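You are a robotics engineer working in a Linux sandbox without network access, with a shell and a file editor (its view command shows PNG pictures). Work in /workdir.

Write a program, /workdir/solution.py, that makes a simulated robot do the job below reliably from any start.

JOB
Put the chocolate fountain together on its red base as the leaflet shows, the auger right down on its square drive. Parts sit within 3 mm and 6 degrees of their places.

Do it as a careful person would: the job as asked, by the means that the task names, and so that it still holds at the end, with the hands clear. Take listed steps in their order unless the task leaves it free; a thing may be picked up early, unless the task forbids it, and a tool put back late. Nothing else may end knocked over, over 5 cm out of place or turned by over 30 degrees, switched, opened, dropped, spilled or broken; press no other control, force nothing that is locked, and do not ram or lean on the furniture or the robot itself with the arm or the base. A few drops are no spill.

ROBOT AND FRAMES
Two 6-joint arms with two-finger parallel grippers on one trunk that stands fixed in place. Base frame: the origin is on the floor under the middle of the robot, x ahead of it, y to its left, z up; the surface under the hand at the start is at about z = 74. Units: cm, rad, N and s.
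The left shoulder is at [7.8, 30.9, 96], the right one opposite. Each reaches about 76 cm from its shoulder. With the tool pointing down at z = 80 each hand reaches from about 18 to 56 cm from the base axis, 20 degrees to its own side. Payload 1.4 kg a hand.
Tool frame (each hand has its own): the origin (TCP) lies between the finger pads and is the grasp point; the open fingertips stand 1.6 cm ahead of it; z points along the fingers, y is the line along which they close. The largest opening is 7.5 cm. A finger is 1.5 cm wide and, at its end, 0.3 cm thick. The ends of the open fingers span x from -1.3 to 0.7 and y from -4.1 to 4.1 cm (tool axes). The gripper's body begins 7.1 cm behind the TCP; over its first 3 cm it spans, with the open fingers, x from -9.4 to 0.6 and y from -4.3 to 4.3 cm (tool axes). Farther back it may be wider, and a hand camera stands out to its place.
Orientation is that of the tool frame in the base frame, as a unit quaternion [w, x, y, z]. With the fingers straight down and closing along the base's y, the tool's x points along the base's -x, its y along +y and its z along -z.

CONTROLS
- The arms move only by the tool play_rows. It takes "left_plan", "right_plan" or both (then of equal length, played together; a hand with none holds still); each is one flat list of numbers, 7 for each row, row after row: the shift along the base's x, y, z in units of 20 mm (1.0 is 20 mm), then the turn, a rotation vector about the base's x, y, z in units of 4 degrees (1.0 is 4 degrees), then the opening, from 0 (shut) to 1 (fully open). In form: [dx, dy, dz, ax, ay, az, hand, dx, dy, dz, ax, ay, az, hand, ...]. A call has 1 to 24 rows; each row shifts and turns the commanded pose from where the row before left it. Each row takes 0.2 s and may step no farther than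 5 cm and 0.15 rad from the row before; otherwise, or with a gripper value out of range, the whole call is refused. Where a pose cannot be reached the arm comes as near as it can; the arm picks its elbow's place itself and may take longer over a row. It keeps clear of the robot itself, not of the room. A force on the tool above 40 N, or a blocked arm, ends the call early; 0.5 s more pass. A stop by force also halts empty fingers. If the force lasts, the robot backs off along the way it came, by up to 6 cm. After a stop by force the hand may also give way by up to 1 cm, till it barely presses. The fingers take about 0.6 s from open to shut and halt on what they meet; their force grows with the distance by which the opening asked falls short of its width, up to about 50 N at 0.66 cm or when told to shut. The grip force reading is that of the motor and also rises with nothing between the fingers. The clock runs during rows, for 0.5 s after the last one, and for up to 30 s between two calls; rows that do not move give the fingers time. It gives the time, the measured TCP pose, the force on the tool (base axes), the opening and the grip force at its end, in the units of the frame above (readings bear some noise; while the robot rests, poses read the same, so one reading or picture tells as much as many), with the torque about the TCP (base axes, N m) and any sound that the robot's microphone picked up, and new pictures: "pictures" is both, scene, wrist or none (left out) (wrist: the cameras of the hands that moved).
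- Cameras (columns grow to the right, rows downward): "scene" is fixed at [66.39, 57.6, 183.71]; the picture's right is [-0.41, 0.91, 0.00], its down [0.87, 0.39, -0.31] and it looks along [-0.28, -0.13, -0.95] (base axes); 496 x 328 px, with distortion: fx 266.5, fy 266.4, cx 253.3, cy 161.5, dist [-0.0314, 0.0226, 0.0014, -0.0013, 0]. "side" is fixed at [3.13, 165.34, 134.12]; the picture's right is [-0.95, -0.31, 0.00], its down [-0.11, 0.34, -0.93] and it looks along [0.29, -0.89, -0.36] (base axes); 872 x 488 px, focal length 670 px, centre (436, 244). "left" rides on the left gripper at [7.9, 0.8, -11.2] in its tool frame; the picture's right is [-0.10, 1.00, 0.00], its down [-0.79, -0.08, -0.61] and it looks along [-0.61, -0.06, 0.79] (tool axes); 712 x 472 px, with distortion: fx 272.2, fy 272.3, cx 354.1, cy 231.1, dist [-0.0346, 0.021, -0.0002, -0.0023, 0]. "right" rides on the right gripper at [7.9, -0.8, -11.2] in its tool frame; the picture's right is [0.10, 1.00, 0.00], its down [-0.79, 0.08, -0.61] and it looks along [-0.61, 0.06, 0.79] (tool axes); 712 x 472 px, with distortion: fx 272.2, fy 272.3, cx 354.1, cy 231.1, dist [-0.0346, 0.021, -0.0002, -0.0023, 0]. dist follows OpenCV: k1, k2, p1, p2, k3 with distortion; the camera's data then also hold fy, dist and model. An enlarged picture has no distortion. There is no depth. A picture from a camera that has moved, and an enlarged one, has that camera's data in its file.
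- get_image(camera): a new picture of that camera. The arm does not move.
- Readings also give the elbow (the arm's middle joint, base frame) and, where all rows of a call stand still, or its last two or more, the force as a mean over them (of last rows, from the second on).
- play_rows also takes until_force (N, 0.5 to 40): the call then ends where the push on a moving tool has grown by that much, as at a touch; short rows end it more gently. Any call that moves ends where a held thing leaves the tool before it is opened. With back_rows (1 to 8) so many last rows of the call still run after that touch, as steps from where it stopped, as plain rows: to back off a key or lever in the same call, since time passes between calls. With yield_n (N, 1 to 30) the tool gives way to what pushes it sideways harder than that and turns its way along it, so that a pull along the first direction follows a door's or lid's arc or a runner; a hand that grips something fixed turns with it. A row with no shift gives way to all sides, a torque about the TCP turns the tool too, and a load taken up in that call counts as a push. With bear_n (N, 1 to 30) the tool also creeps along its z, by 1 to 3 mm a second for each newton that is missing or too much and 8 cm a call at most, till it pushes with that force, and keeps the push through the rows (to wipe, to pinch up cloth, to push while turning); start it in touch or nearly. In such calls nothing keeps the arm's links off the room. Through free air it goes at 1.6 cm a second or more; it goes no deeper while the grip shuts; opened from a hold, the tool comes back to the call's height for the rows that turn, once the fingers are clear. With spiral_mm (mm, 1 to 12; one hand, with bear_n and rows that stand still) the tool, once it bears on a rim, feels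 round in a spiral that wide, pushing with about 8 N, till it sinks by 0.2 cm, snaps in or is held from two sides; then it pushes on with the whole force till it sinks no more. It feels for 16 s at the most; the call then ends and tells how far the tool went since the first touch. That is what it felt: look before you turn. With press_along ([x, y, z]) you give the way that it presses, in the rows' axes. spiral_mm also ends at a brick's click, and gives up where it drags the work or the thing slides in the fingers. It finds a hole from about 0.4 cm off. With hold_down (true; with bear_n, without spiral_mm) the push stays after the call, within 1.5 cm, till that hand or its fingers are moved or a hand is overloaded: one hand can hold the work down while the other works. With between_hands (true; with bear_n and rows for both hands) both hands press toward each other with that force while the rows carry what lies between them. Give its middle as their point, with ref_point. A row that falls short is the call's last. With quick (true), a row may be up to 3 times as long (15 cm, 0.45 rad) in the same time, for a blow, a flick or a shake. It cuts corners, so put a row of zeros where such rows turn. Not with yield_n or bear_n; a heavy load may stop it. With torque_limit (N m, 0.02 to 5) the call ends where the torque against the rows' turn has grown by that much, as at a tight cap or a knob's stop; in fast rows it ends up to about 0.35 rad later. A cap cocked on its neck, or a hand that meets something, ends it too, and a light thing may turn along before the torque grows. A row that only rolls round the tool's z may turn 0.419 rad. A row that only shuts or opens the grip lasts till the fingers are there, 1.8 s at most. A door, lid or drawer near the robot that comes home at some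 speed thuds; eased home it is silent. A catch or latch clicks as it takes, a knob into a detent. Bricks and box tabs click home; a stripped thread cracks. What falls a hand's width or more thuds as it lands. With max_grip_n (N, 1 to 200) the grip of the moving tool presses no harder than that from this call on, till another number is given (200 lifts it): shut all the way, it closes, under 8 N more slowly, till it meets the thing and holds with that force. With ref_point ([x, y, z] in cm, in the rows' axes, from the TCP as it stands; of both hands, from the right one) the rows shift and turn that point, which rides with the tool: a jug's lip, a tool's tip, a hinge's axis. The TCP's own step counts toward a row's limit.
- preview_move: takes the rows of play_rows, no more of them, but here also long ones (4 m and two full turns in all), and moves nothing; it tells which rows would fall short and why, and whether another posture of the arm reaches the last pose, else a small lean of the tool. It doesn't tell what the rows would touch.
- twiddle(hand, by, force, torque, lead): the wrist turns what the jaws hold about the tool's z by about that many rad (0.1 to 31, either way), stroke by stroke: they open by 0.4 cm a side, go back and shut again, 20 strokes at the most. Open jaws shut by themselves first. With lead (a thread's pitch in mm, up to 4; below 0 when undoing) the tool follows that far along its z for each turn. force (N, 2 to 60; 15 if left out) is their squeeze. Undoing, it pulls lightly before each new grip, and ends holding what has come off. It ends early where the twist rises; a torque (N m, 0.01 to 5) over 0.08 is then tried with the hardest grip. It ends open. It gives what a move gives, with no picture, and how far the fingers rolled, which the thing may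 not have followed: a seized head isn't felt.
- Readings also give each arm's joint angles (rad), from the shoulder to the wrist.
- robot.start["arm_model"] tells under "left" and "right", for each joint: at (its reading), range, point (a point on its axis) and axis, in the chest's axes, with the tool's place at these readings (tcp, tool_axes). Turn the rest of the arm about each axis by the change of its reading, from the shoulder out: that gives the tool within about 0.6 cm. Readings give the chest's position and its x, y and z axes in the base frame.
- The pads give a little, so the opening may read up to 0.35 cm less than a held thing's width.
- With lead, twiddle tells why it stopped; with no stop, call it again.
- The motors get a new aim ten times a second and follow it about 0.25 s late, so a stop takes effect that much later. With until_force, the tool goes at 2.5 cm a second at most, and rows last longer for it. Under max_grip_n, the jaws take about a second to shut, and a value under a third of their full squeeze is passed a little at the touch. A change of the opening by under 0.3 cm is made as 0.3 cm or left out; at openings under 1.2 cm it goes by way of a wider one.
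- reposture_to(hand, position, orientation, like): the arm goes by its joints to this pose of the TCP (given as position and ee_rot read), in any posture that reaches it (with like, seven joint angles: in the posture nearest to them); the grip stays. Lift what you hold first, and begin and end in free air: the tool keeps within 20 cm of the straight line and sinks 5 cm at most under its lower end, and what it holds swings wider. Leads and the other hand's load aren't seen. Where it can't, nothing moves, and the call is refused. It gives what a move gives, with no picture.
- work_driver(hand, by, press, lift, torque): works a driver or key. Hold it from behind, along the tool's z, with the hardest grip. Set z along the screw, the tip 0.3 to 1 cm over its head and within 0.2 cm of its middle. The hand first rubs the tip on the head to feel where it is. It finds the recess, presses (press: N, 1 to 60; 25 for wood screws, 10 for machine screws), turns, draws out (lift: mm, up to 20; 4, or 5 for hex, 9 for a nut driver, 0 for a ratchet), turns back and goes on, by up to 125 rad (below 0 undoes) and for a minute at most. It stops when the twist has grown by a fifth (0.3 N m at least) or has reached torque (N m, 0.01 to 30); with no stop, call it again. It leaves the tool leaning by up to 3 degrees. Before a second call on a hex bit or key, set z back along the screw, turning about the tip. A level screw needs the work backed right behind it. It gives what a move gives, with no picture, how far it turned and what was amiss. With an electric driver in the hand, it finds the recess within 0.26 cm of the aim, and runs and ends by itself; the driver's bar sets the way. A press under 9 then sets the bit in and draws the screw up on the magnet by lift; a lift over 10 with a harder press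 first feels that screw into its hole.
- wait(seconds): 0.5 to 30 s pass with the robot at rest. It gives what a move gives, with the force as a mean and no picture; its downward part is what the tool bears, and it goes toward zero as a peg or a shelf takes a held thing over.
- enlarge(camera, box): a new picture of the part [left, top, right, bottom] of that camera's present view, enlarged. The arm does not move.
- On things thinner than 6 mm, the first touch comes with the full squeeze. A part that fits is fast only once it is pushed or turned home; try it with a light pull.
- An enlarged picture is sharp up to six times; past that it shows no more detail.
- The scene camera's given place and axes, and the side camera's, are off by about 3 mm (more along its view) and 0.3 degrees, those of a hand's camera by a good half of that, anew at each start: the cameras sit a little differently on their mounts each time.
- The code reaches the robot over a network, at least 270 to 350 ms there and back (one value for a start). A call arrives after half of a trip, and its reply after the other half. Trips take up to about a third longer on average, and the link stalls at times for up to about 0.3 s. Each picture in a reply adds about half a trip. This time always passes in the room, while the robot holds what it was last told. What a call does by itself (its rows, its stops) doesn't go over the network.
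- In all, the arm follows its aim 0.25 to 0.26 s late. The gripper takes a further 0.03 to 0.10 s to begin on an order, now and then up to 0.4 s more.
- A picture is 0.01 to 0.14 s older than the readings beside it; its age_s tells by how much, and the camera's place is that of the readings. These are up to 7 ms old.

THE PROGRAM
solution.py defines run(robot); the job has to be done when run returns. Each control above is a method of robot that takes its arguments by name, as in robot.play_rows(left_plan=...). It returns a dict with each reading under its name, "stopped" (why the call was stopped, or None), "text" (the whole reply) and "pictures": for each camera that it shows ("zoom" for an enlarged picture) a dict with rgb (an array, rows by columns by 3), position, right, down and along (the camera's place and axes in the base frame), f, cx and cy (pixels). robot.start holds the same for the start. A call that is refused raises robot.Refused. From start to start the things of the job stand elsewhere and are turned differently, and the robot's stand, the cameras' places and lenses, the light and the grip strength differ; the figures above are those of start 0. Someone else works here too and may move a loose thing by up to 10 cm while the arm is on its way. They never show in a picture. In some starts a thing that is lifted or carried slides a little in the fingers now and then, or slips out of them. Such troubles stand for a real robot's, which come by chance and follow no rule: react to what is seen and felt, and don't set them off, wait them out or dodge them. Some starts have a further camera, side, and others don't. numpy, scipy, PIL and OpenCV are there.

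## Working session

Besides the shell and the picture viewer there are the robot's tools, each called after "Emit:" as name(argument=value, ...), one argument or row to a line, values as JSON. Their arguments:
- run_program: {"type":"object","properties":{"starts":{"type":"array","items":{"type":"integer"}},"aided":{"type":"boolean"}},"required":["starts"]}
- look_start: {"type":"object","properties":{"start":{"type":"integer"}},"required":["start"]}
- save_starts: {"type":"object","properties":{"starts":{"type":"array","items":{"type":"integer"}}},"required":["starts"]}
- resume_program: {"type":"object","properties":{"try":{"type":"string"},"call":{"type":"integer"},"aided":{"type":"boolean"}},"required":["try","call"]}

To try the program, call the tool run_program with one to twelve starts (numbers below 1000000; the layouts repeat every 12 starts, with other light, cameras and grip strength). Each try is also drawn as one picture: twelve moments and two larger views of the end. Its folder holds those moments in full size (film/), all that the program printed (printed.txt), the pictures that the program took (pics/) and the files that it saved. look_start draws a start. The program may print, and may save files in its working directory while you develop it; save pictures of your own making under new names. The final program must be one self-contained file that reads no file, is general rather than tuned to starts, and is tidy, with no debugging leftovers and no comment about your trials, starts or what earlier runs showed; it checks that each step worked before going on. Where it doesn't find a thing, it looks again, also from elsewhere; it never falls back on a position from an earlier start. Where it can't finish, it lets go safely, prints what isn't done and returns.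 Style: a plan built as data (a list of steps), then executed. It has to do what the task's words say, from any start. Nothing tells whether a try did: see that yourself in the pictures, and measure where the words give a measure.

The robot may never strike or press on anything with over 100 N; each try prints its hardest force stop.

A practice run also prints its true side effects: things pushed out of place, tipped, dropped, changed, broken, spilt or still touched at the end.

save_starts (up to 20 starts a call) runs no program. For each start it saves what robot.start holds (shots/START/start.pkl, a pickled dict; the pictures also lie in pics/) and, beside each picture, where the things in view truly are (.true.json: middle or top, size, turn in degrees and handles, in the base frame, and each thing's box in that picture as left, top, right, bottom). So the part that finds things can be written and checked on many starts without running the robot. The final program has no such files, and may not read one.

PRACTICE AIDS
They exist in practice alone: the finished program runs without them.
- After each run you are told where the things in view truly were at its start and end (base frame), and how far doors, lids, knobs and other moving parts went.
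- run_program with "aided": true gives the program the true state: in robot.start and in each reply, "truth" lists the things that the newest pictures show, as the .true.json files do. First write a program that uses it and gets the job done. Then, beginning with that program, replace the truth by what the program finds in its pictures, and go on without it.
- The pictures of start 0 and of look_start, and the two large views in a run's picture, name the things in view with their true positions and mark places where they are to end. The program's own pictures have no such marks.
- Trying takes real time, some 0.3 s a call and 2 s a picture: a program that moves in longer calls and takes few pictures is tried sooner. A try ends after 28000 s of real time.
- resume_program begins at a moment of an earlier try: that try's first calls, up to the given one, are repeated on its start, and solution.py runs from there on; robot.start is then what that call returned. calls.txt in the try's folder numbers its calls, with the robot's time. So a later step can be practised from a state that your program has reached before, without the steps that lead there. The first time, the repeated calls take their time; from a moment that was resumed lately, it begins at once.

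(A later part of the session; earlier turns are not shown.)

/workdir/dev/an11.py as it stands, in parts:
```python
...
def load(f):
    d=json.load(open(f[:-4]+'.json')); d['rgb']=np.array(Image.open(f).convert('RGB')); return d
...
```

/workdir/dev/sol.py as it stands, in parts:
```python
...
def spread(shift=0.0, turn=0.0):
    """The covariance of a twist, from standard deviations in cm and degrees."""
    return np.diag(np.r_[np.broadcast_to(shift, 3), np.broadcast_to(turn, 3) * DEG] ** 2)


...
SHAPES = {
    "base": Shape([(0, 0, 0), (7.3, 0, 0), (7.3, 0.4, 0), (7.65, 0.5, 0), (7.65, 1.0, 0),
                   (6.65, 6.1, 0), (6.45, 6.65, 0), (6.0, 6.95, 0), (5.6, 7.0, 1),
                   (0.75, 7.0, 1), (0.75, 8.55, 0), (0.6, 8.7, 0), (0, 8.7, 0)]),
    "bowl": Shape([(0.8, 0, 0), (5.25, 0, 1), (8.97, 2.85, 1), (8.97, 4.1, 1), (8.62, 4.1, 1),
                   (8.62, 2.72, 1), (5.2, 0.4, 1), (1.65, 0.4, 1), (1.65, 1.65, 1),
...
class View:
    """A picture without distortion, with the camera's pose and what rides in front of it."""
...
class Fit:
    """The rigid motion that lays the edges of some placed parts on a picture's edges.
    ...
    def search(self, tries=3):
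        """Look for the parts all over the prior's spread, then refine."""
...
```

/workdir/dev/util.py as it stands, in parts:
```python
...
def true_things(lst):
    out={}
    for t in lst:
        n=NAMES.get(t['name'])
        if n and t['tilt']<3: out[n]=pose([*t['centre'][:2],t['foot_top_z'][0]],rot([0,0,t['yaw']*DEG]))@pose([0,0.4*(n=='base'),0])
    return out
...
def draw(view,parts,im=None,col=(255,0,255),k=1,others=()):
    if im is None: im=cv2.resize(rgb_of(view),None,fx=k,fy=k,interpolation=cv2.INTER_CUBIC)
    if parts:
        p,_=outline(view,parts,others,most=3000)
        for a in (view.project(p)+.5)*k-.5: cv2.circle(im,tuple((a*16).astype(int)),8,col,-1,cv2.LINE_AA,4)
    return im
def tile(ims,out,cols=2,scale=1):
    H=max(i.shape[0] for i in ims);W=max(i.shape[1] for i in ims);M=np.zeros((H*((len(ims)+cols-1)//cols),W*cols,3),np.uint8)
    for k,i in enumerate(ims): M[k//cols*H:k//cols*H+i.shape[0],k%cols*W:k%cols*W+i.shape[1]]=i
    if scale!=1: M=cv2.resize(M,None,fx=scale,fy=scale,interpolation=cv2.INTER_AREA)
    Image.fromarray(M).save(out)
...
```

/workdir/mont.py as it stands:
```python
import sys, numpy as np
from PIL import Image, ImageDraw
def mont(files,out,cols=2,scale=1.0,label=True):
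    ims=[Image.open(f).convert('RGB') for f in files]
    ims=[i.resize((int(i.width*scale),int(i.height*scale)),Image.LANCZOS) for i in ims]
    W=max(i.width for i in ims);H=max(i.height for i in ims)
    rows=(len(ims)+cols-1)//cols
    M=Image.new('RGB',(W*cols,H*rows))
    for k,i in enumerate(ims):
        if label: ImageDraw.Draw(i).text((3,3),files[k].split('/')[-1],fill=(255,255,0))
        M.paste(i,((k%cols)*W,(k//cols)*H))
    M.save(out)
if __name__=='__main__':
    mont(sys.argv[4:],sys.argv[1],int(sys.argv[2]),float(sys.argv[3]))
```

```bash
cd /workdir && cat src/g_world.py dev/hook.py dev/exp5.py dev/util.py dev/plantest.py
```

```text
# -------------------------------------------------------- what is where

def lying(height, tilt):
    return spun(np.arange(0, 360, 6) * DEG) @ pose([0, 0, height], rot([0, tilt * DEG, 0]))


# The ways in which each thing may rest, in groups that are tried one after the other, and by
# how much its height may differ.
UPRIGHT = spun(0)
RESTS = {
    "base": [UPRIGHT], "bowl": [UPRIGHT], "large": [UPRIGHT], "middle": [UPRIGHT],
    "small": [UPRIGHT], "board": [spun(np.arange(0, 180, 4) * DEG)],
    "auger": [shifted(spun(np.arange(0, 360, 45) * DEG), UP)],
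    "tower": [shifted(UPRIGHT, 0.5 * UP), lying(2.83, 94.4)], "crown": [UPRIGHT],
}
HEIGHT_DOUBT = {"tower": 0.5, "auger": 0.2}
YAW_DOUBT = {"board": 3, "auger": 15, "drive": 5}
GOOD = 0.5


class World:
    """The things' poses and the arms' errors, kept together in one Kalman filter."""

    def __init__(self, robot):
        self.robot = robot
        self.arms = [Arm(robot, side) for side in ("left", "right")]
        self.poses, self.fountain, self.ground = {}, ["base"], None
        self.slots, size = {}, 0
        for key in [*self.arms, *SHAPES]:
            count = Arm.ERRORS if key in self.arms else 6
            self.slots[key], size = np.arange(size, size + count), size + count
        self.doubt = np.zeros((size, size))
        for arm in self.arms:
            self.forget(arm, arm.first_doubt())

    def forget(self, key, doubt, follows=None):
        """Give something a fresh doubt, added to that of the thing it stands on, if any."""
        slot = self.slots[key]
        source = slot if follows is None else self.slots[follows]
        carry = np.diag([1, 1, 1, 0, 0, 0]) if follows else np.zeros((len(slot), len(slot)))
        self.doubt[slot] = carry @ self.doubt[source]
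        self.doubt[:, slot] = self.doubt[:, source] @ carry
        self.doubt[np.ix_(slot, slot)] += doubt

    def looseness(self, name, T, sideways):
        """The doubt of a thing that rests somewhere."""
        upright = lean(T) < 0.5
        return spread([sideways, sideways, HEIGHT_DOUBT.get(name, 0.02) if upright else 0.03],
                      [0.1, 0.1, YAW_DOUBT.get(name, 0.1) if upright else 3])

    def others(self, *names):
        return [(SHAPES[name], T) for name, T in self.poses.items() if name not in names]

    # The hand cameras.

    def mount_view(self, arm, picture):
        view = View(picture)
        view.pose = arm.tool @ arm.mount
        view.riders = [(solid, inv(arm.mount)) for solid in gripper_solids(arm.width)]
        if arm.load:
            view.riders.append((SHAPES[arm.load], inv(arm.mount) @ arm.hold))
        return view

    def drift(self, arm):
        """Let that error of the hand which changes as it moves become unknown again."""
        keep, slot = np.exp(-arm.travel / 0.5), self.slots[arm][Arm.DRIFT]
        arm.errors[Arm.DRIFT] *= keep
        arm.travel = 0.0
        self.doubt[slot] *= keep
        self.doubt[:, slot] *= keep
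        self.doubt[np.ix_(slot, slot)] += (1 - keep ** 2) * DRIFT

    def predict(self, arm, view, name):
        """A fit that starts where a thing should show, and that twist's slopes by the state."""
        T = self.poses[name]
        slopes = np.zeros((6, len(self.doubt)))
        slopes[:, self.slots[name]], slopes[:, self.slots[arm]] = np.eye(6), -arm.slopes(T[:3, 3])
        sight = T[:3, 3] + SHAPES[name].height / 2 * T[:3, 2] - view.eye
        unmodelled = spread(0.02 + 0.001 * np.linalg.norm(sight), 0.3)
        unmodelled[:3, :3] += np.outer(sight, sight) * 0.005 ** 2
        return Fit(view, [(SHAPES[name], T)], slopes @ self.doubt @ slopes.T + unmodelled,
                   self.others(name)), slopes

    def absorb(self, arm, fit, slopes):
        """Correct the whole state by one thing's fit."""
        gain = self.doubt @ slopes.T @ fit.stiffness
        change = gain @ fit.twist
        self.doubt = self.doubt - gain @ (fit.prior - fit.doubt) @ gain.T
        self.doubt = (self.doubt + self.doubt.T) / 2
        for each in self.arms:
            each.errors += change[self.slots[each]]
        for name, T in self.poses.items():
            self.poses[name] = twisted(change[self.slots[name]], T[:3, 3]) @ T
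        fit.view.pose = arm.tool @ arm.mount

    def check_hold(self, arm, view):
        """Find the held part in the hand, where it may have slid."""
        rider, tool = view.riders.pop(), arm.tool
        T = tool @ arm.hold
        axes = lever(tool[:3, 3], T[:3, 3]) @ np.kron(np.eye(2), tool[:3, :3])
        twirl = np.r_[0, 0, 0, T[:3, 2]] * YAW_DOUBT.get(arm.load, 0) * DEG / 6
        fits = []
        for slide in (1, 5):
            prior = axes @ spread(np.array([0.12, 0.1, 0.12]) * slide, [1, 1.5 * slide, 1]) @ axes.T
            fits.append(Fit(view, [(rider[0], T)], prior + np.outer(twirl, twirl),
                            self.others()).search())
        fit = fits[1] if fits[1].support > fits[0].support + 0.08 else fits[0]
        if fit.support > 0.8 * GOOD:
            arm.hold = inv(tool) @ fit.pose
        view.riders.append((rider[0], inv(arm.mount) @ arm.hold))
        return fit

    def look(self, arm):
        """Take a picture with a hand's camera and learn from it; gives each thing's fit."""
        self.drift(arm)
        view = self.mount_view(arm, self.robot.get_image(camera=arm.side)["pictures"][arm.side])
        fits = {arm.load: self.check_hold(arm, view)} if arm.load else {}
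        sizes = {name: len(outline(view, [(SHAPES[name], T)], self.others(name))[0])
                 for name, T in self.poses.items() if np.linalg.norm(T[:3, 3] - view.eye) < 55}
        for name in sorted(sizes, key=sizes.get, reverse=True):
            if sizes[name] >= 25:
                fit, slopes = self.predict(arm, view, name)
                fits[name] = fit = fit.search()
                if fit.merit > 0.9 * GOOD:
                    self.absorb(arm, fit, slopes)
        self.view = view
        return fits

    # Searching.

    def enlarged(self, camera, view, points):
        """A close view of some points through a camera that has taken a view."""
        pixels = view.project(points)
        share = np.clip((np.ptp(pixels, axis=0) / view.size).max(), 1 / 6, 1)
        corner = np.clip((pixels.min(0) + pixels.max(0) - share * view.size) / 2, 0,
                         (1 - share) * view.size)
        box = [int(v) for v in (*corner, *(corner + share * view.size))]
        close = View(self.robot.enlarge(camera=camera, box=box)["pictures"]["zoom"])
        close.pose, close.riders = view.pose, view.riders
        return close

    def group(self, name):
        """A thing with what is fitted on it."""
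        return self.fountain if name == "base" else [name]

    def is_free(self, name, T):
        """Whether a thing could be at a pose, for all the things known."""
        middle = apply(T, BULK[name].height / 2 * UP)
        for other, P in self.poses.items():
            if other not in self.group(name) and "board" not in (name, other):
                gap = np.hypot(*(apply(P, BULK[other].height / 2 * UP) - middle)[:2])
                if gap < 0.8 * (BULK[name].radius + BULK[other].radius):
                    return False
        return min(np.linalg.norm(middle - arm.chain.hub) for arm in self.arms) < 86

    def hunt(self, name, camera, view, centre, reach):
        """Seek a thing on the table near a point, checking the likeliest places close up."""
        names = self.group(name)
        own = [(SHAPES[n], inv(self.poses[name]) @ self.poses[n] if n != name else np.eye(4))
               for n in names]
        others = self.others(*names)
        for rests in RESTS[name]:
            seeds = []
            for rest in shifted(rests, TABLE * UP):
                parts = [(shape, rest @ T) for shape, T in own]
                seeds += [(score, shifted(rest, shift))
                          for score, shift in scan(view, parts, centre, reach)]
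            fits = []
            for _, T in sorted(seeds, key=lambda seed: -seed[0]):
                if self.is_free(name, T) and all(np.linalg.norm(T - fit.pose) > 2 for fit in fits):
                    fits.append(Fit(view, [(shape, T @ P) for shape, P in own],
                                    self.looseness(name, T, 0.5), others).refine())
                    if len(fits) == 8:
                        break
            for fit in sorted(fits, key=lambda fit: -fit.merit)[:3]:
                size = BULK[name].radius + 2.5
                corners = [apply(T, (0, 0, z)) + (x, y, 0) for shape, T in fit.parts
                           for z in (0, shape.height) for x, y in product((-size, size), repeat=2)]
                fit = Fit(self.enlarged(camera, view, corners), fit.parts,
                          self.looseness(name, fit.pose, 0.5), others).search()
                if fit.merit > GOOD:
                    self.settle(names, fit)
                    return True
        return False

    def settle(self, names, fit):
        """Take on the poses of a thing that was found, and of what is fitted on it."""
        for name, (_, T) in zip(names, fit.parts):
            self.poses[name] = T
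            if name == names[0]:
                self.forget(name, self.looseness(name, T, 0.5))
            else:
                self.forget(name, self.looseness(name, T, 0.08), follows=names[0])

    def survey(self, names):
        """Seek things with the scene camera; gives those that it did not find."""
        view = View(self.robot.get_image(camera="scene")["pictures"]["scene"])
        missing = []
        for name in names:
            if name == "auger" and "board" in self.poses:
                places = [(self.poses["board"][:3, 3], 7)]
            else:
                places = [(np.array([52.0, 20, TABLE]), 72)]
            if not any(self.hunt(name, "scene", view, *place) for place in places):
                missing.append(name)
        return missing


# ---- development hook
import pickle, time, os, traceback
class Tap:
    def __init__(s, robot):
        s.r, s.start, s.Refused, s.log, s.truth, s.n = robot, robot.start, robot.Refused, [], {}, 0
        s.note(robot.start)
    def note(s, r):
        for t in r.get('truth') or []: s.truth[t['name']] = t
        s.fresh = {t['name'] for t in r.get('truth') or []}
    def __getattr__(s, name):
        def call(**k):
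            r = getattr(s.r, name)(**k); s.n += 1
            if r.get('pictures'): s.note(r)
            keep = dict(r); keep['pictures'] = {c: {**p, 'rgb': cv2.imencode('.png', p['rgb'])[1]} for c, p in (r.get('pictures') or {}).items()}
            s.log.append((name, k, keep)); s.last = r
            if r.get('stopped'): print('   STOPPED', s.n, r['stopped'], '|', r['text'][:400])
            return r
        return call
LONG={'base':'fountain base','bowl':'fountain bowl','auger':'fountain auger','tower':'fountain tower','large':'large fountain tier','middle':'middle fountain tier','small':'small fountain tier','crown':'fountain crown','board':'peg board'}
def versus(tap, name, T):
    t = tap.truth.get(LONG.get(name))
    if t is None: return ''
    c = apply(T, [0, 0, t['size'][2] / 2]); g = np.array(t['centre'], float)
    if name == 'base': g[:2] += rot([0, 0, t['yaw'] * DEG])[:2, 1] * 0.4
    return f"err{np.round(c - g, 2).tolist()} tilt {lean(T) / DEG:.1f}/{t['tilt']}" + (f" yaw {wrap(yaw(T) - t['yaw'] * DEG) / DEG:.0f}" if name in ('auger', 'board') else '')
def overlay(view, fits, fn):
    im = cv2.resize(np.clip((view.image / 16) ** 2 - 12, 0, 255).astype(np.uint8), None, fx=1.5, fy=1.5, interpolation=cv2.INTER_CUBIC)
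    for name, (parts, others, col, txt) in fits.items():
        p, _ = outline(view, parts, others)
        px = (view.project(p) + .5) * 1.5 - .5
        for a in px: cv2.circle(im, tuple((a * 16).astype(int)), 8, col, -1, cv2.LINE_AA, 4)
        if len(px): cv2.putText(im, txt, tuple(px.mean(0).astype(int)), 0, .45, (255, 255, 0), 1, cv2.LINE_AA)
    cv2.putText(im, fn, (4, 14), 0, .5, (255, 255, 0), 1, cv2.LINE_AA)
    cv2.imwrite(fn, im[..., ::-1], [cv2.IMWRITE_JPEG_QUALITY, 85])
def snapshot(w):
    return dict(poses=dict(w.poses), doubt=w.doubt.copy(), fountain=list(w.fountain), arms=[{k: copy(v) for k, v in a.__dict__.items() if k not in ('robot', 'chain')} for a in w.arms])
SNAPS = []
_look = World.look
def look(self, arm, *a, **k):
    tap = self.robot; SNAPS.append((tap.n, arm.side, snapshot(self))); before = arm.tool; hold = arm.hold
    fits = _look(self, arm, *a, **k); view = self.view
    d = arm.tool[:3, 3] - before[:3, 3]
    print(f"  look {tap.n} {arm.side} tool {np.round(arm.tool[:3, 3], 2).tolist()} corr {np.round(d, 2).tolist()} {np.linalg.norm(rotvec(arm.tool[:3, :3] @ before[:3, :3].T)) / DEG:.2f}deg", ' '.join(f"{n}:{f.support:.2f}/{f.count}" for n, f in fits.items()))
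    if arm.load and hold is not None:
        T = arm.tool @ arm.hold
        print(f"      held {arm.load} foot {np.round(T[:3, 3], 2).tolist()} moved {np.round(arm.tool[:3, :3] @ (arm.hold - hold)[:3, 3], 2).tolist()} {np.linalg.norm(rotvec(arm.hold[:3, :3] @ hold[:3, :3].T)) / DEG:.1f}deg", versus(tap, arm.load, T) if LONG[arm.load] in tap.fresh else '', '| base', versus(tap, 'base', self.poses['base']))
    riders = view.riders; view.riders = riders[:4]; show = {}
    for n, f in fits.items():
        T = arm.tool @ arm.hold if n == arm.load else self.poses.get(n, f.pose)
        show[n] = ([(SHAPES[n], T)], self.others(n) + ([(SHAPES[arm.load], arm.tool @ arm.hold)] if arm.load and n != arm.load else []), (0, 255, 255) if n == arm.load else (255, 0, 255) if f.merit > .45 else (255, 0, 0), f"{n} {f.support:.2f}")
    overlay(view, show, f"look{tap.n:04d}.jpg"); view.riders = riders
    return fits
World.look = look
_search = Fit.search
def _hunt(self, name, *a, _h=World.hunt, **k):
    seen = []
    def search(f, *aa, **kk):
        r = _search(f, *aa, **kk); seen.append(r); return r
    Fit.search = search; t0 = time.time()
    try: ok = _h(self, name, *a, **k)
    finally: Fit.search = _search
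    print(f"  hunt {self.robot.n} {name} {ok} {time.time() - t0:.1f}s", [(np.round(f.pose[:2, 3]).tolist(), round(f.merit, 2)) for f in seen], versus(self.robot, name, self.poses[name]) if ok else '')
    return ok
World.hunt = _hunt
_run = run
def run(robot):
    tap = Tap(robot); t0 = time.time()
    try: _run(tap)
    except Exception: traceback.print_exc(); print(traceback.format_exc())
    finally:
        print(f'real {time.time() - t0:.0f}s calls {tap.n}')
        pickle.dump((robot.start, tap.log, SNAPS), open('log.pkl', 'wb'))
def park_pose(arm):
    bearing = np.sign(arm.chain.hub[1]) * 90 * DEG
    return pose(arm.chain.hub * [1, 1, 0] + [32 * np.cos(bearing), 32 * np.sin(bearing), 111], tool_axes(bearing, 35 * DEG))
def run(robot):
    w = World(robot)
    for arm in w.arms:
        T = arm.tool; b = np.arctan2(*(T[:2, 3] - arm.chain.hub[:2])[::-1])
        up = pose(arm.chain.hub * [1, 1, 0] + [32 * np.cos(b), 32 * np.sin(b), 111], tool_axes(b, 35 * DEG))
        arm.follow(np.vstack([arm.line(T, up, 3.5, .13), arm.line(up, park_pose(arm), 4, .13)]))
    print('missing', w.survey(list(RESTS)))
    for arm in w.arms:
        near = sorted(w.poses.values(), key=lambda T: np.linalg.norm(T[:3, 3] - arm.chain.hub))[:4]
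        c = np.mean([T[:3, 3] for T in near], 0) - arm.chain.hub; b = np.arctan2(c[1], c[0]); r = np.clip(np.hypot(*c[:2]), 32, 48)
        for k, (db, dr, z, t) in enumerate([(0, 0, 101, 15), (.2, 5, 99, 30), (-.2, 5, 99, 40)]):
            G = pose(arm.chain.hub * [1, 1, 0] + [(r + dr) * np.cos(b + db), (r + dr) * np.sin(b + db), z], tool_axes(b + db, t * DEG))
            arm.follow(route(arm, arm.tool, G, 7.5, w.poses, margin=4))
            w.look(arm)
        print({n: versus(robot, n, T) for n, T in w.poses.items()})
        for d in ([.2,0,0],[0,.2,0],[-.2,0,0],[0,-.2,0],[0,0,-1],[.1,.1,-1],[0,0,1],[0,0,-.3]):
            G = shifted(G, d); out = []
            for i in range(4):
                arm.move(G, 1.0); out.append(np.round((arm.tool - G)[:3, 3] * 10, 1).tolist())
            print(d, out)
        print(np.round(arm.sag*1e3), np.round(arm.friction*1e3))
        arm.follow(route(arm, arm.tool, park_pose(arm), 7.5, w.poses, margin=4))
import sys,pickle,json,time,glob,os
sys.path.insert(0,'/workdir/dev')
from sol import *
from PIL import Image
np.set_printoptions(suppress=True,linewidth=200,precision=2)
NAMES={'fountain base':'base','fountain bowl':'bowl','fountain auger':'auger','fountain tower':'tower','large fountain tier':'large','middle fountain tier':'middle','small fountain tier':'small','fountain crown':'crown','peg board':'board'}
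def true_things(lst):
    out={}
    for t in lst:
        n=NAMES.get(t['name'])
        if n and t['tilt']<3: out[n]=pose([*t['centre'][:2],t['foot_top_z'][0]],rot([0,0,t['yaw']*DEG]))@pose([0,0.4*(n=='base'),0])
    return out
def read_pose(r,side):
    q=r[side+'_ee_rot']; return pose(r[side+'_position'],Rotation.from_quat([q[1],q[2],q[3],q[0]]).as_matrix())
def rgb_of(view): return np.clip((view.image/16)**2-12,0,255).astype(np.uint8)
def draw(view,parts,im=None,col=(255,0,255),k=1,others=()):
    if im is None: im=cv2.resize(rgb_of(view),None,fx=k,fy=k,interpolation=cv2.INTER_CUBIC)
    if parts:
        p,_=outline(view,parts,others,most=3000)
        for a in (view.project(p)+.5)*k-.5: cv2.circle(im,tuple((a*16).astype(int)),8,col,-1,cv2.LINE_AA,4)
    return im
def tile(ims,out,cols=2,scale=1):
    H=max(i.shape[0] for i in ims);W=max(i.shape[1] for i in ims);M=np.zeros((H*((len(ims)+cols-1)//cols),W*cols,3),np.uint8)
    for k,i in enumerate(ims): M[k//cols*H:k//cols*H+i.shape[0],k%cols*W:k%cols*W+i.shape[1]]=i
    if scale!=1: M=cv2.resize(M,None,fx=scale,fy=scale,interpolation=cv2.INTER_AREA)
    Image.fromarray(M).save(out)
def start_of(i):
    s=pickle.load(open(f'/workdir/shots/{i}/start.pkl','rb')); L={}
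    for f in glob.glob(f'/workdir/shots/{i}/pics/*.true.json'):
        for t in json.load(open(f))['things']: L[t['name']]=t
    s['truth']=list(L.values()); return s
class Stub:
    def __init__(s,start): s.start=start
from util import *
import sys
def layout(i):
    s=start_of(i); P=true_things(s['truth'])
    if 'tower' not in P: P['tower']=pose([33.1,-24.3,76.2],rot([0,0,-93*DEG])@rot([0,94*DEG,0])@rot([0,0,0]))@pose([0,0,-7.7])
    return s,P
def ground_of(P):
    return Solid([(*apply(T,[BULK[n].radius*np.cos(a)*(n!='board'),BULK[n].radius*np.sin(a)*(n!='board'),0])[:2],z) for n,T in P.items() for a in TURNS for z in(0,200)])
def desc(c,T):
    G=T@c.grasp; b=np.arctan2(*(G[:2,3]-c.arm.chain.hub[:2])[::-1])
    return f"{c.arm.side[0]} t{np.arccos(-c.grasp[2,2])/DEG:.0f} h{wrap(np.arctan2(-G[0,1],G[1,1])-b)/DEG:.0f} c{c.cost:.1f}"
if __name__=='__main__':
  for i in map(int,sys.argv[1:]):
    t0=time.time(); s,P=layout(i); arms=[Arm(Stub(s),x) for x in('left','right')]; ground=ground_of(P); out=[]
    for k,step in enumerate(PLAN):
        later=dict(P)
        for st in PLAN[k:]:
            seating={a:seating_costs(a,st,later) for a in arms}
            c=direct_way(st,later[st.part],later,seating)
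            if c.cost>7:
                c2,spot=way_round(arms,st,P,later,ground)
                if spot is None:
                    c3,spot=way_nearer(arms,st,P,ground)
                    if spot is not None:
                        out.append(f"[drag {st.part} {desc(c3,P[st.part])} short {(c3.grip.touch[2]-1.3)/.87:.1f} by {(spot-P[st.part])[:2,3]}]"); P[st.part]=later[st.part]=spot
                        c=direct_way(st,later[st.part],later,seating)
                        c2,spot=way_round(arms,st,P,later,ground) if c.cost>7 else (c,None)
                if c2.cost<c.cost+3 and spot is not None:
                    out.append(f"[stage {st.part} (was {c.cost:.1f}) {desc(c2,P[st.part])} -> {spot[:2,3]}]"); P[st.part]=later[st.part]=spot
            later[st.part]=seat_of(st,later)
        c=direct_way(step,P[step.part],P,{a:seating_costs(a,step,P) for a in arms})
        out.append(f"{step.part}: {desc(c,P[step.part])}")
        P[step.part]=seat_of(step,P)
    print(i,f'{time.time()-t0:.0f}s',' | '.join(out),flush=True)
```

View /workdir/start0/pics/000_scene.png

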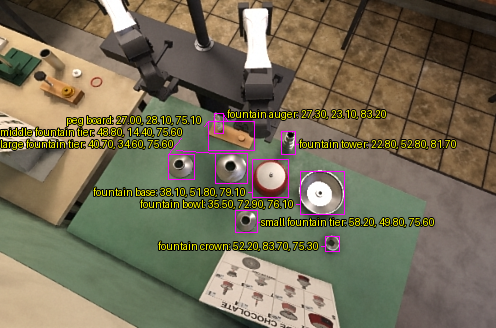

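Emit:
run_program(
  starts=[1],
  aided=true,
)

```text
start 1: the program ran to its end; ended at 90 s after 57 calls; force stops 0; side effects: none; picture: runs/011_start1/film.png
truly, at the start (base frame, cm): fountain base middle [39.4, 45.4, 79.1], turned -92.0 degrees; fountain bowl middle [30.4, 72.4, 76.1], turned -60.0 degrees; fountain auger middle [29.4, 15.2, 83.2], turned -85.0 degrees; fountain tower middle [26.4, 44.2, 81.7], turned -3.0 degrees; large fountain tier middle [47.8, 27.0, 75.6], turned -76.0 degrees; middle fountain tier middle [43.0, 4.1, 75.6], turned 27.0 degrees; small fountain tier middle [52.1, 60.4, 75.6], turned -82.0 degrees; fountain crown middle [54.1, 41.2, 75.3], turned 168.0 degrees; peg board middle [28.9, 20.1, 75.1], turned -85.0 degrees
truly, at the end (base frame, cm): fountain base middle [39.4, 45.4, 79.1], turned -92.0 degrees; fountain bowl middle [30.4, 72.4, 76.1], turned -60.0 degrees; fountain auger middle [29.4, 15.2, 83.2], turned -85.0 degrees; fountain tower middle [26.4, 44.2, 81.7], turned -3.0 degrees; large fountain tier middle [47.8, 27.0, 75.6], turned -76.0 degrees; middle fountain tier middle [43.0, 4.1, 75.6], turned 27.0 degrees; small fountain tier middle [52.1, 60.4, 75.6], turned -82.0 degrees; fountain crown middle [54.1, 41.2, 75.3], turned 168.0 degrees; press barrel middle [28.5, -71.0, 79.0], turned -90.0 degrees; press piston middle [28.5, -60.0, 75.5], turned -90.0 degrees
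2.2s [([53.0, 42.0], np.float64(0.83))] err[-0.89, 0.3, 0.04] tilt 0.1/0
missing ['auger']
  look 19 left tool [36.67, 30.64, 100.34] corr [-1.33, 0.3, -0.15] 4.79deg large:0.78/244 middle:0.88/176 small:0.83/122 crown:0.66/96 base:0.92/123
  look 21 left tool [42.5, 38.09, 99.21] corr [-0.1, -0.01, -0.07] 0.31deg small:0.86/141 board:0.53/140 crown:0.68/128 large:0.75/130 base:0.96/43
  look 23 left tool [43.13, 23.37, 98.94] corr [0.26, 0.23, -0.08] 0.76deg middle:0.76/43
{'base': 'err[-0.65, 0.51, -0.0] tilt 0.1/0', 'bowl': 'err[-0.73, 0.27, -0.06] tilt 0.1/0', 'large': 'err[-0.81, 0.53, -0.01] tilt 0.2/0', 'middle': 'err[-1.0, 0.48, -0.02] tilt 0.2/0', 'small': 'err[-0.68, 0.53, -0.01] tilt 0.1/0', 'board': 'err[39.62, 36.64, 0.05] tilt 0.0/0 yaw -94', 'tower': 'err[-0.7, 0.27, -0.11] tilt 0.2/0', 'crown': 'err[-0.76, 0.46, 0.04] tilt 0.1/0'}
[0.2, 0, 0] [[0.7, 0.3, 0.1], [-1.8, -0.2, -1.2], [1.2, -0.0, -1.0], [0.6, -0.2, 0.2]]
[0, 0.2, 0] [[0.1, -0.3, 0.9], [-1.1, 0.1, -2.4], [-0.4, 1.8, -1.6], [1.1, 1.2, 1.1]]
[-0.2, 0, 0] [[0.6, 0.3, 1.6], [-0.3, 0.1, -0.9], [-0.6, -0.4, -1.3], [1.3, -0.7, 1.1]]
[0, -0.2, 0] [[0.8, 0.8, 1.6], [-1.2, -0.1, -0.3], [-0.2, -0.5, -0.1], [0.8, -0.6, -0.3]]
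[0, 0, -1] [[1.1, -0.6, 1.2], [-0.6, -0.3, -2.5], [-0.6, -0.2, -0.4], [0.1, 0.5, 0.6]]
[0.1, 0.1, -1] [[0.1, -0.9, 1.8], [-0.1, -0.8, 0.2], [-0.2, -0.8, 0.2], [-0.5, 1.5, -3.6]]
[0, 0, 1] [[2.0, -0.3, 2.0], [0.3, 0.2, 1.1], [-1.5, -0.9, -1.5], [-0.6, -0.6, -0.0]]
[0, 0, -0.3] [[1.6, 0.8, 1.5], [-0.6, 0.7, -1.5], [-1.1, -0.3, -1.8], [2.2, -1.0, 3.0]]
[ 1. -0. -5.  5.  1. -1.] [ 3. 11.  9.  8.  5.  8.]
Traceback (most recent call last):
  File "solution.py", line 1340, in run
    try: _run(tap)
         ~~~~^^^^^
  File "solution.py", line 1259, in run
    arm.follow(route(arm, arm.tool, G, 7.5, w.poses, margin=4))
               ~~~~~^^^^^^^^^^^^^^^^^^^^^^^^^^^^^^^^^^^^^^^^^^
  File "solution.py", line 1032, in route
    raise Setback(f"the {arm.side} arm finds no free way")
<run_path>.Setback: the right arm finds no free way
Traceback (most recent call last):
  File "solution.py", line 1340, in run
    try: _run(tap)
         ~~~~^^^^^
  File "solution.py", line 1259, in run
    arm.follow(route(arm, arm.tool, G, 7.5, w.poses, margin=4))
               ~~~~~^^^^^^^^^^^^^^^^^^^^^^^^^^^^^^^^^^^^^^^^^^
  File "solution.py", line 1032, in route
    raise Setback(f"the {arm.side} arm finds no free way")
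<run_path>.Setback: the right arm finds no free way

real 117s calls 57
```

```bash
cd /workdir && cat runs/011_start1/printed.txt | head -20; ls runs/011_start1 runs/011_start1/pics | head -70; python3 mont.py pics/m.png 2 0.7 runs/011_start1/look00*.jpg runs/011_start1/pics/*scene*.png
```

```text
  hunt 5 base True 1.8s [([39.0, 46.0], np.float64(0.89))] err[-0.78, 0.26, -0.01] tilt 0.1/0
  hunt 6 bowl True 1.7s [([30.0, 73.0], np.float64(0.62))] err[-0.73, 0.27, -0.06] tilt 0.1/0
  hunt 7 large True 1.8s [([47.0, 27.0], np.float64(0.81))] err[-0.92, 0.35, -0.02] tilt 0.2/0
  hunt 8 middle True 1.7s [([42.0, 5.0], np.float64(0.82))] err[-0.98, 0.44, -0.02] tilt 0.2/0
  hunt 9 small True 1.9s [([51.0, 61.0], np.float64(0.88))] err[-0.87, 0.31, -0.01] tilt 0.1/0
  hunt 11 board True 11.0s [([28.0, 21.0], np.float64(0.49)), ([69.0, 57.0], np.float64(0.67))] err[40.13, 37.21, 0.05] tilt 0.0/0 yaw -92
  hunt 14 auger False 4.9s [([74.0, 60.0], np.float64(0.36)), ([73.0, 60.0], np.float64(0.37)), ([74.0, 60.0], np.float64(0.34))] 
  hunt 15 tower True 1.9s [([26.0, 44.0], np.float64(0.74))] err[-0.7, 0.27, -0.11] tilt 0.2/0
  hunt 16 crown True 2.2s [([53.0, 42.0], np.float64(0.83))] err[-0.89, 0.3, 0.04] tilt 0.1/0
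missing ['auger']
  look 19 left tool [36.67, 30.64, 100.34] corr [-1.33, 0.3, -0.15] 4.79deg large:0.78/244 middle:0.88/176 small:0.83/122 crown:0.66/96 base:0.92/123
  look 21 left tool [42.5, 38.09, 99.21] corr [-0.1, -0.01, -0.07] 0.31deg small:0.86/141 board:0.53/140 crown:0.68/128 large:0.75/130 base:0.96/43
  look 23 left tool [43.13, 23.37, 98.94] corr [0.26, 0.23, -0.08] 0.76deg middle:0.76/43
{'base': 'err[-0.65, 0.51, -0.0] tilt 0.1/0', 'bowl': 'err[-0.73, 0.27, -0.06] tilt 0.1/0', 'large': 'err[-0.81, 0.53, -0.01] tilt 0.2/0', 'middle': 'err[-1.0, 0.48, -0.02] tilt 0.2/0', 'small': 'err[-0.68, 0.53, -0.01] tilt 0.1/0', 'board': 'err[39.62, 36.64, 0.05] tilt 0.0/0 yaw -94', 'tower': 'err[-0.7, 0.27, -0.11] tilt 0.2/0', 'crown': 'err[-0.76, 0.46, 0.04] tilt 0.1/0'}
[0.2, 0, 0] [[0.7, 0.3, 0.1], [-1.8, -0.2, -1.2], [1.2, -0.0, -1.0], [0.6, -0.2, 0.2]]
[0, 0.2, 0] [[0.1, -0.3, 0.9], [-1.1, 0.1, -2.4], [-0.4, 1.8, -1.6], [1.1, 1.2, 1.1]]
[-0.2, 0, 0] [[0.6, 0.3, 1.6], [-0.3, 0.1, -0.9], [-0.6, -0.4, -1.3], [1.3, -0.7, 1.1]]
[0, -0.2, 0] [[0.8, 0.8, 1.6], [-1.2, -0.1, -0.3], [-0.2, -0.5, -0.1], [0.8, -0.6, -0.3]]
[0, 0, -1] [[1.1, -0.6, 1.2], [-0.6, -0.3, -2.5], [-0.6, -0.2, -0.4], [0.1, 0.5, 0.6]]
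[0.1, 0.1, -1] [[0.1, -0.9, 1.8], [-0.1, -0.8, 0.2], [-0.2, -0.8, 0.2], [-0.5, 1.5, -3.6]]
runs/011_start1:
calls.txt
film
film.png
log.pkl
look0019.jpg
look0021.jpg
look0023.jpg
pics
printed.txt
solution.py

runs/011_start1/pics:
000_left.json
000_left.png
000_right.json
000_right.png
000_scene.json
000_scene.png
000_side.json
000_side.png
005_scene.json
005_scene.png
006_zoom.json
006_zoom.png
007_zoom.json
007_zoom.png
008_zoom.json
008_zoom.png
009_zoom.json
009_zoom.png
010_zoom.json
010_zoom.png
011_zoom.json
011_zoom.png
013_zoom.json
013_zoom.png
014_zoom.json
014_zoom.png
015_zoom.json
015_zoom.png
016_zoom.json
016_zoom.png
017_zoom.json
017_zoom.png
018_zoom.json
018_zoom.png
022_left.json
022_left.png
025_left.json
025_left.png
027_left.json
027_left.png
```

View /workdir/pics/m.png

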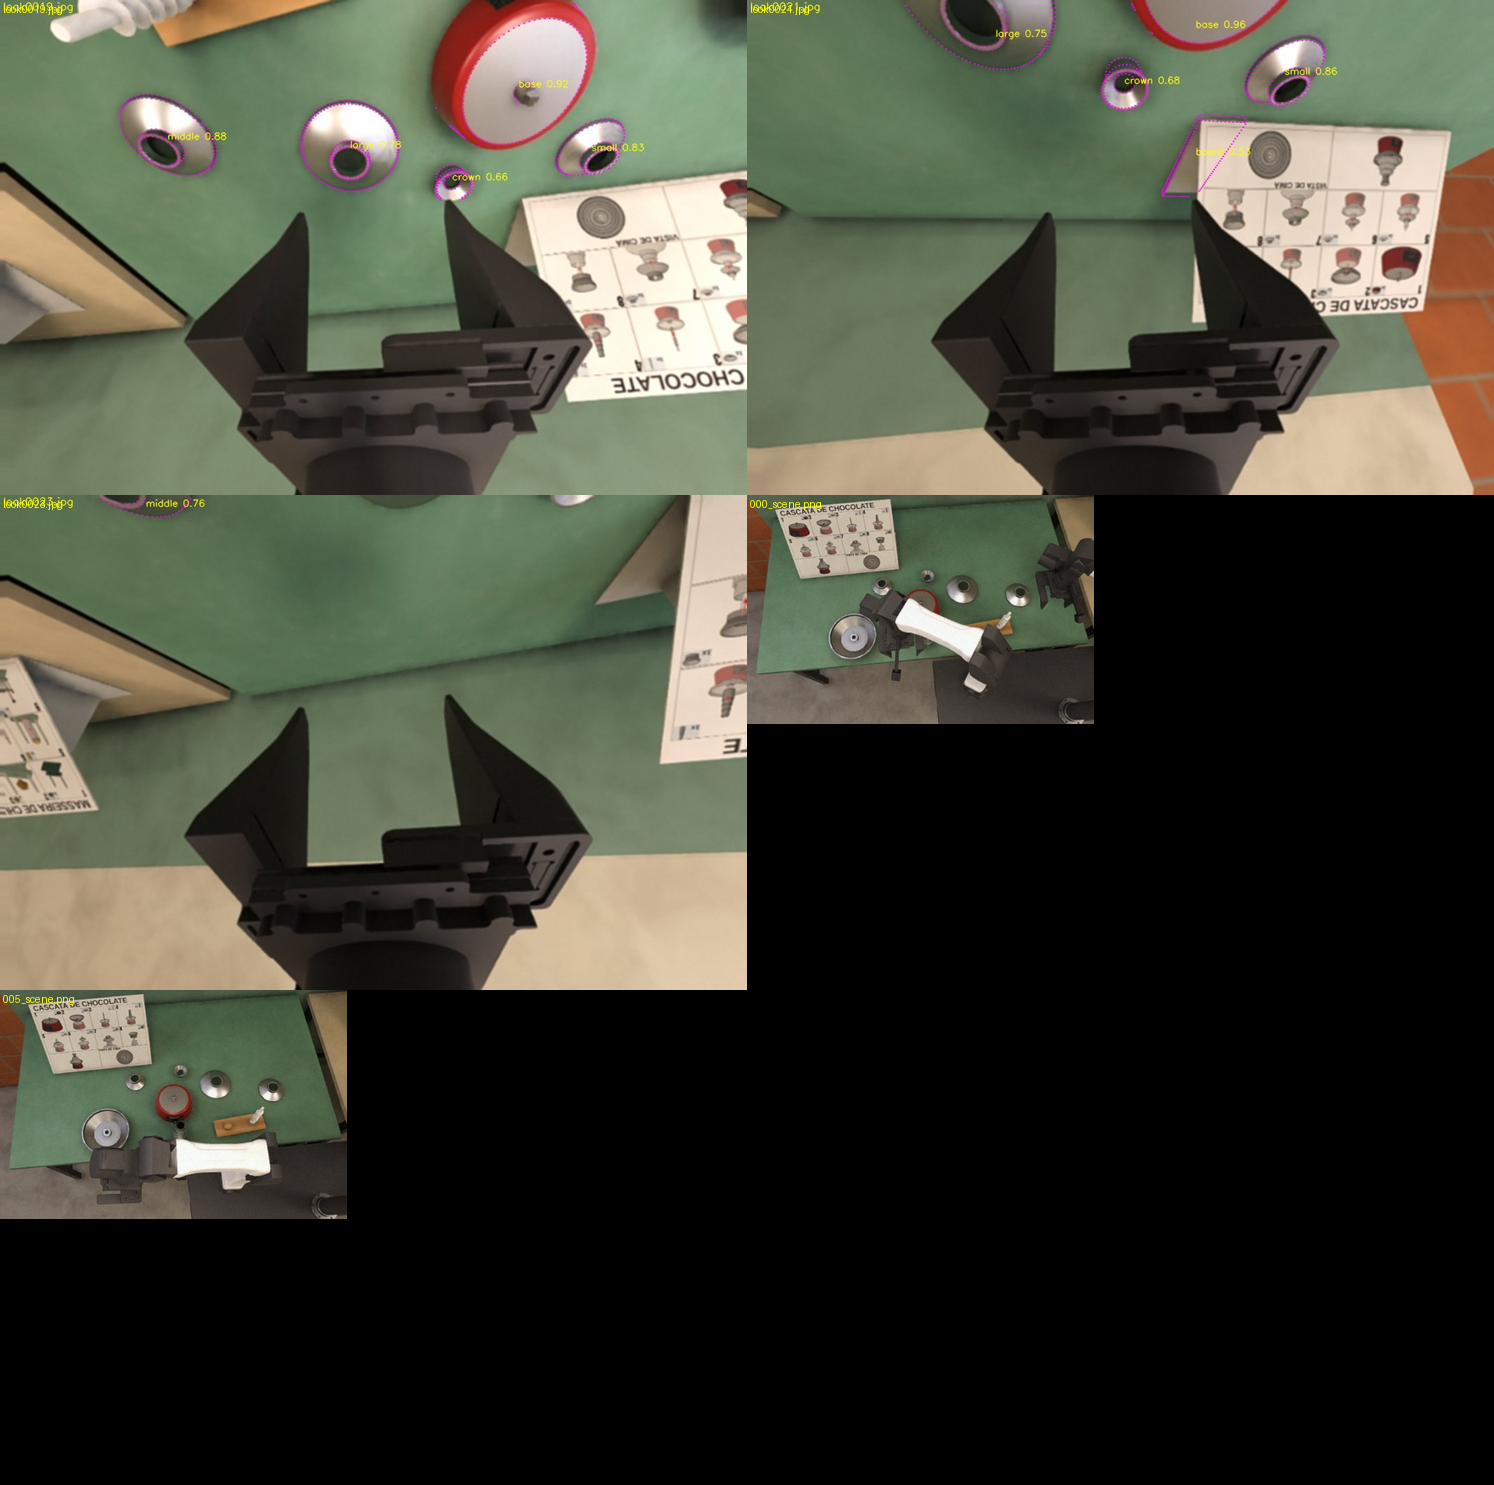

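```bash
cd /workdir && cat > dev/an14.py <<'EOF'
from util import *
st,log,snaps=pickle.load(open('/workdir/runs/011_start1/log.pkl','rb'))
def pic(i,c):
    p=dict(log[i][2]['pictures'][c]); p['rgb']=cv2.imdecode(p['rgb'],1); return p
for i,(n,k,r) in enumerate(log[:17]): print(i,n,k if n!='play_rows' else '')
P=true_things(log[3][2]['truth'])
print([t for t in log[3][2]['truth']])
ims=[]
for i in (5,9,14):
    v=View(pic(i,'zoom'))
    n={5:'bowl',9:'board',14:'tower'}[i]
    f=Fit(v,[(SHAPES[n],P[n])],spread([1,1,.02],[.1,.1,3])).search()
    print(f.support,f.twist)
    ims.append(draw(v,f.parts,k=2))
tile(ims,'/workdir/pics/m.png',2,0.9)
EOF
python3 dev/an14.py
```

```text
0 play_rows 
1 play_rows 
2 play_rows 
3 get_image {'camera': 'scene'}
4 enlarge {'camera': 'scene', 'box': [175, 110, 323, 208]}
5 enlarge {'camera': 'scene', 'box': [80, 157, 222, 251]}
6 enlarge {'camera': 'scene', 'box': [259, 98, 361, 166]}
7 enlarge {'camera': 'scene', 'box': [344, 110, 435, 170]}
8 enlarge {'camera': 'scene', 'box': [151, 101, 234, 156]}
9 enlarge {'camera': 'scene', 'box': [268, 144, 419, 244]}
10 enlarge {'camera': 'scene', 'box': [141, 38, 265, 120]}
11 enlarge {'camera': 'scene', 'box': [144, 17, 231, 74]}
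12 enlarge {'camera': 'scene', 'box': [145, 21, 231, 78]}
13 enlarge {'camera': 'scene', 'box': [144, 17, 231, 74]}
14 enlarge {'camera': 'scene', 'box': [214, 171, 299, 228]}
15 enlarge {'camera': 'scene', 'box': [216, 90, 298, 145]}
16 play_rows 
[{'name': 'fountain base', 'centre': [39.4, 45.4, 79.1], 'size': [15.4, 16.2, 10.2], 'yaw': -92.0, 'tilt': 0, 'foot_top_z': [74.0, 84.2]}, {'name': 'fountain bowl', 'centre': [30.4, 72.4, 76.1], 'size': [17.9, 17.9, 4.1], 'yaw': -60.0, 'tilt': 0, 'foot_top_z': [74.0, 78.1]}, {'name': 'fountain auger', 'centre': [29.4, 15.2, 83.2], 'size': [2.4, 2.4, 16.4], 'yaw': -85.0, 'tilt': 0, 'foot_top_z': [75.0, 91.4]}, {'name': 'fountain tower', 'centre': [26.4, 44.2, 81.7], 'size': [4.8, 4.8, 15.4], 'yaw': -3.0, 'tilt': 0, 'foot_top_z': [74.0, 89.4]}, {'name': 'large fountain tier', 'centre': [47.8, 27.0, 75.6], 'size': [13.4, 13.4, 3.2], 'yaw': -76.0, 'tilt': 0, 'foot_top_z': [74.0, 77.2]}, {'name': 'middle fountain tier', 'centre': [43.0, 4.1, 75.6], 'size': [11.0, 11.0, 3.2], 'yaw': 27.0, 'tilt': 0, 'foot_top_z': [74.0, 77.2]}, {'name': 'small fountain tier', 'centre': [52.1, 60.4, 75.6], 'size': [8.6, 8.6, 3.2], 'yaw': -82.0, 'tilt': 0, 'foot_top_z': [74.0, 77.2]}, {'name': 'fountain crown', 'centre': [54.1, 41.2, 75.3], 'size': [5.4, 5.4, 2.7], 'yaw': 168.0, 'tilt': 0, 'foot_top_z': [74.0, 76.7]}, {'name': 'press barrel', 'centre': [28.5, -71.0, 79.0], 'size': [5.1, 5.1, 10.0], 'yaw': -90.0, 'tilt': 0, 'foot_top_z': [74.0, 84.0]}, {'name': 'press piston', 'centre': [28.5, -60.0, 75.5], 'size': [4.2, 4.2, 3.0], 'yaw': -90.0, 'tilt': 0, 'foot_top_z': [74.0, 77.0]}]
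0.6742201931714884 [-0.72  0.26 -0.    0.    0.    0.04]Traceback (most recent call last):
  File "/workdir/dev/an14.py", line 12, in <module>
    f=Fit(v,[(SHAPES[n],P[n])],spread([1,1,.02],[.1,.1,3])).search()
                        ~^^^
KeyError: 'board'
```

View /workdir/pics/m.png

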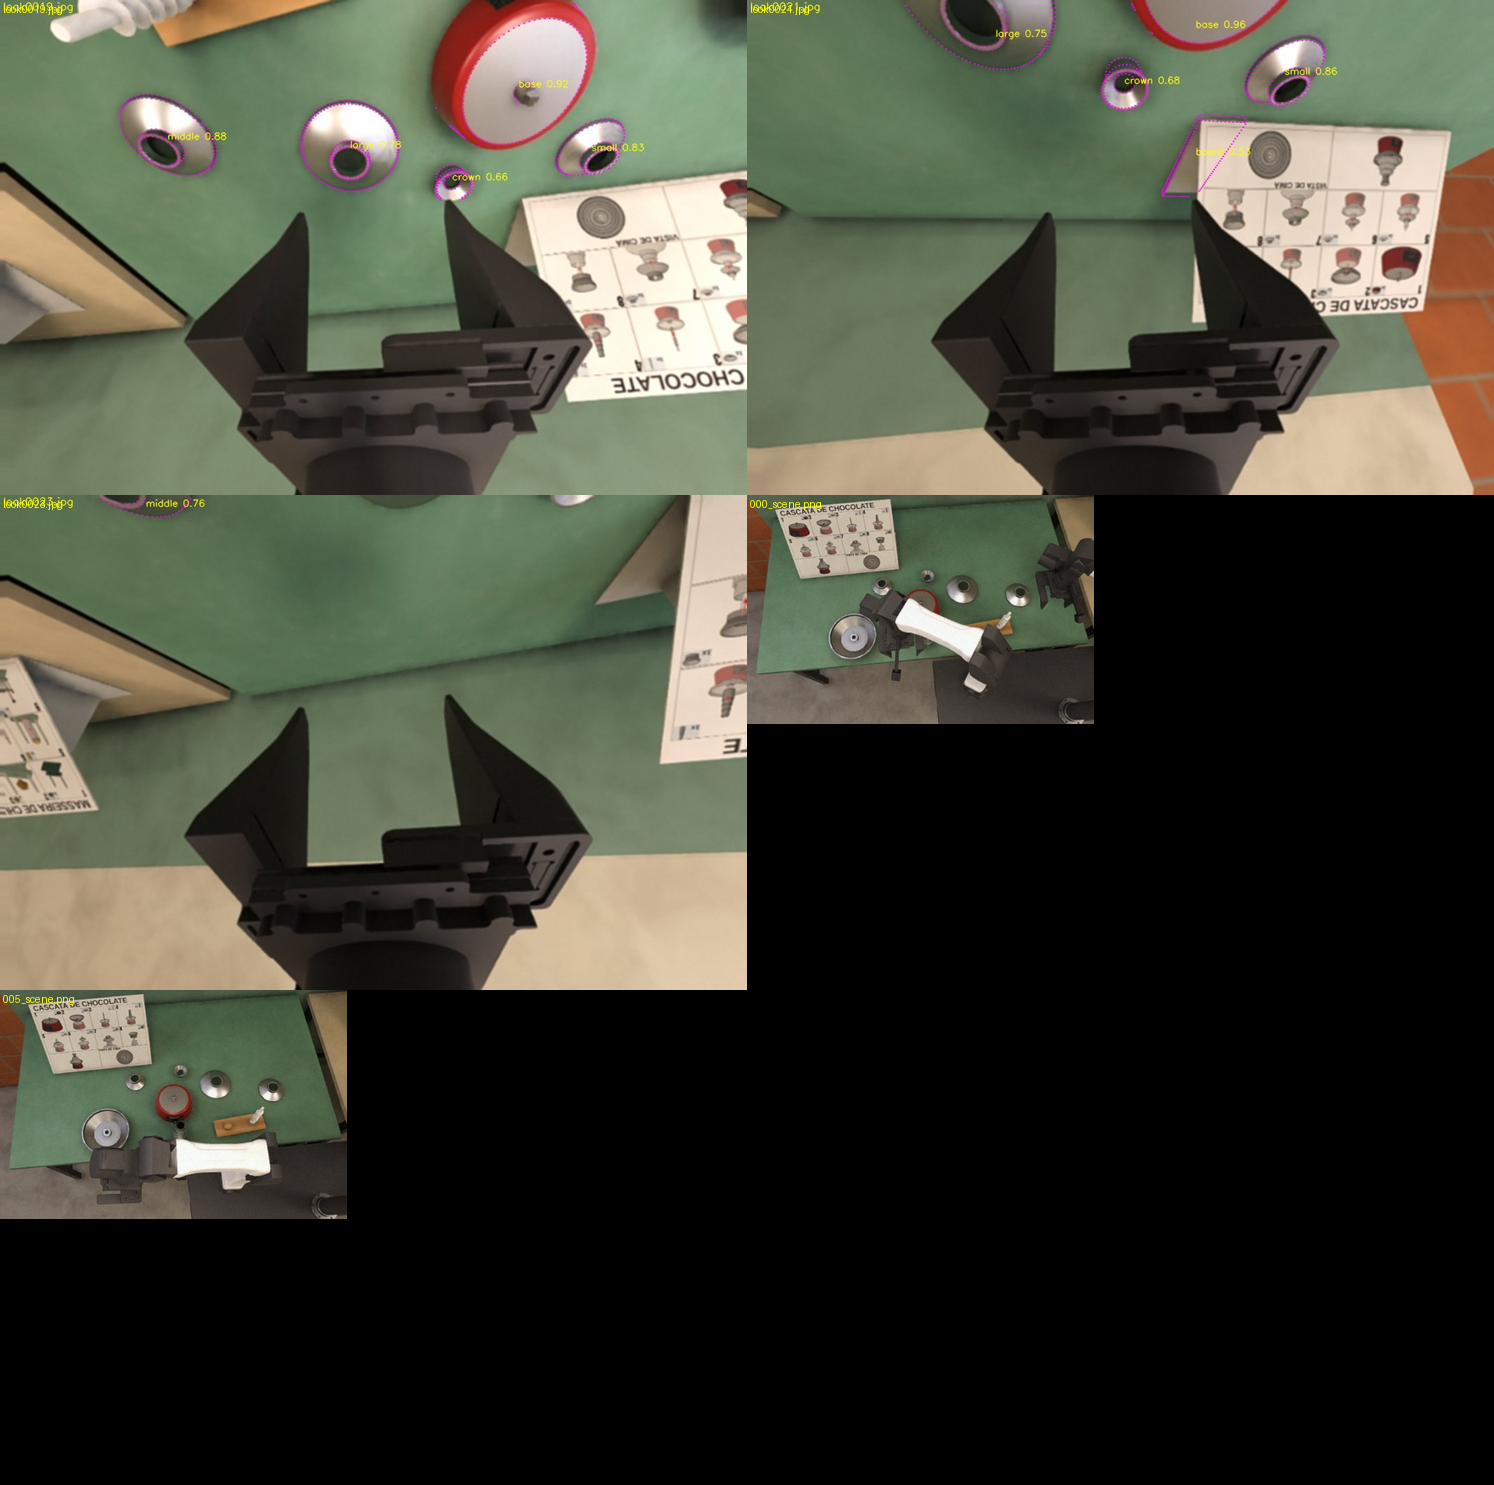

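```bash
cd /workdir && rm pics/m.png; sed -i "s/^P=true_things(log\[3\]\[2\]\['truth'\])/P=true_things(st['truth']);print([t for t in st['truth'] if 'peg' in t['name']])/; /^print(\[t for t in log/d; /^for i,(n,k,r)/d; s/2,0.9)/2,0.7)/" dev/an14.py; python3 dev/an14.py
```

```text
[{'name': 'peg board', 'centre': [28.9, 20.1, 75.1], 'size': [20.0, 7.0, 2.3], 'yaw': -85.0, 'tilt': 0, 'foot_top_z': [74.0, 76.3]}]
0.6742201931714884 [-0.72  0.26 -0.    0.    0.    0.04]
0.48578257272932446 [-0.8   0.38 -0.01  0.    0.    0.  ]
0.7543573390598949 [-0.74  0.3  -0.    0.    0.    0.03]
```

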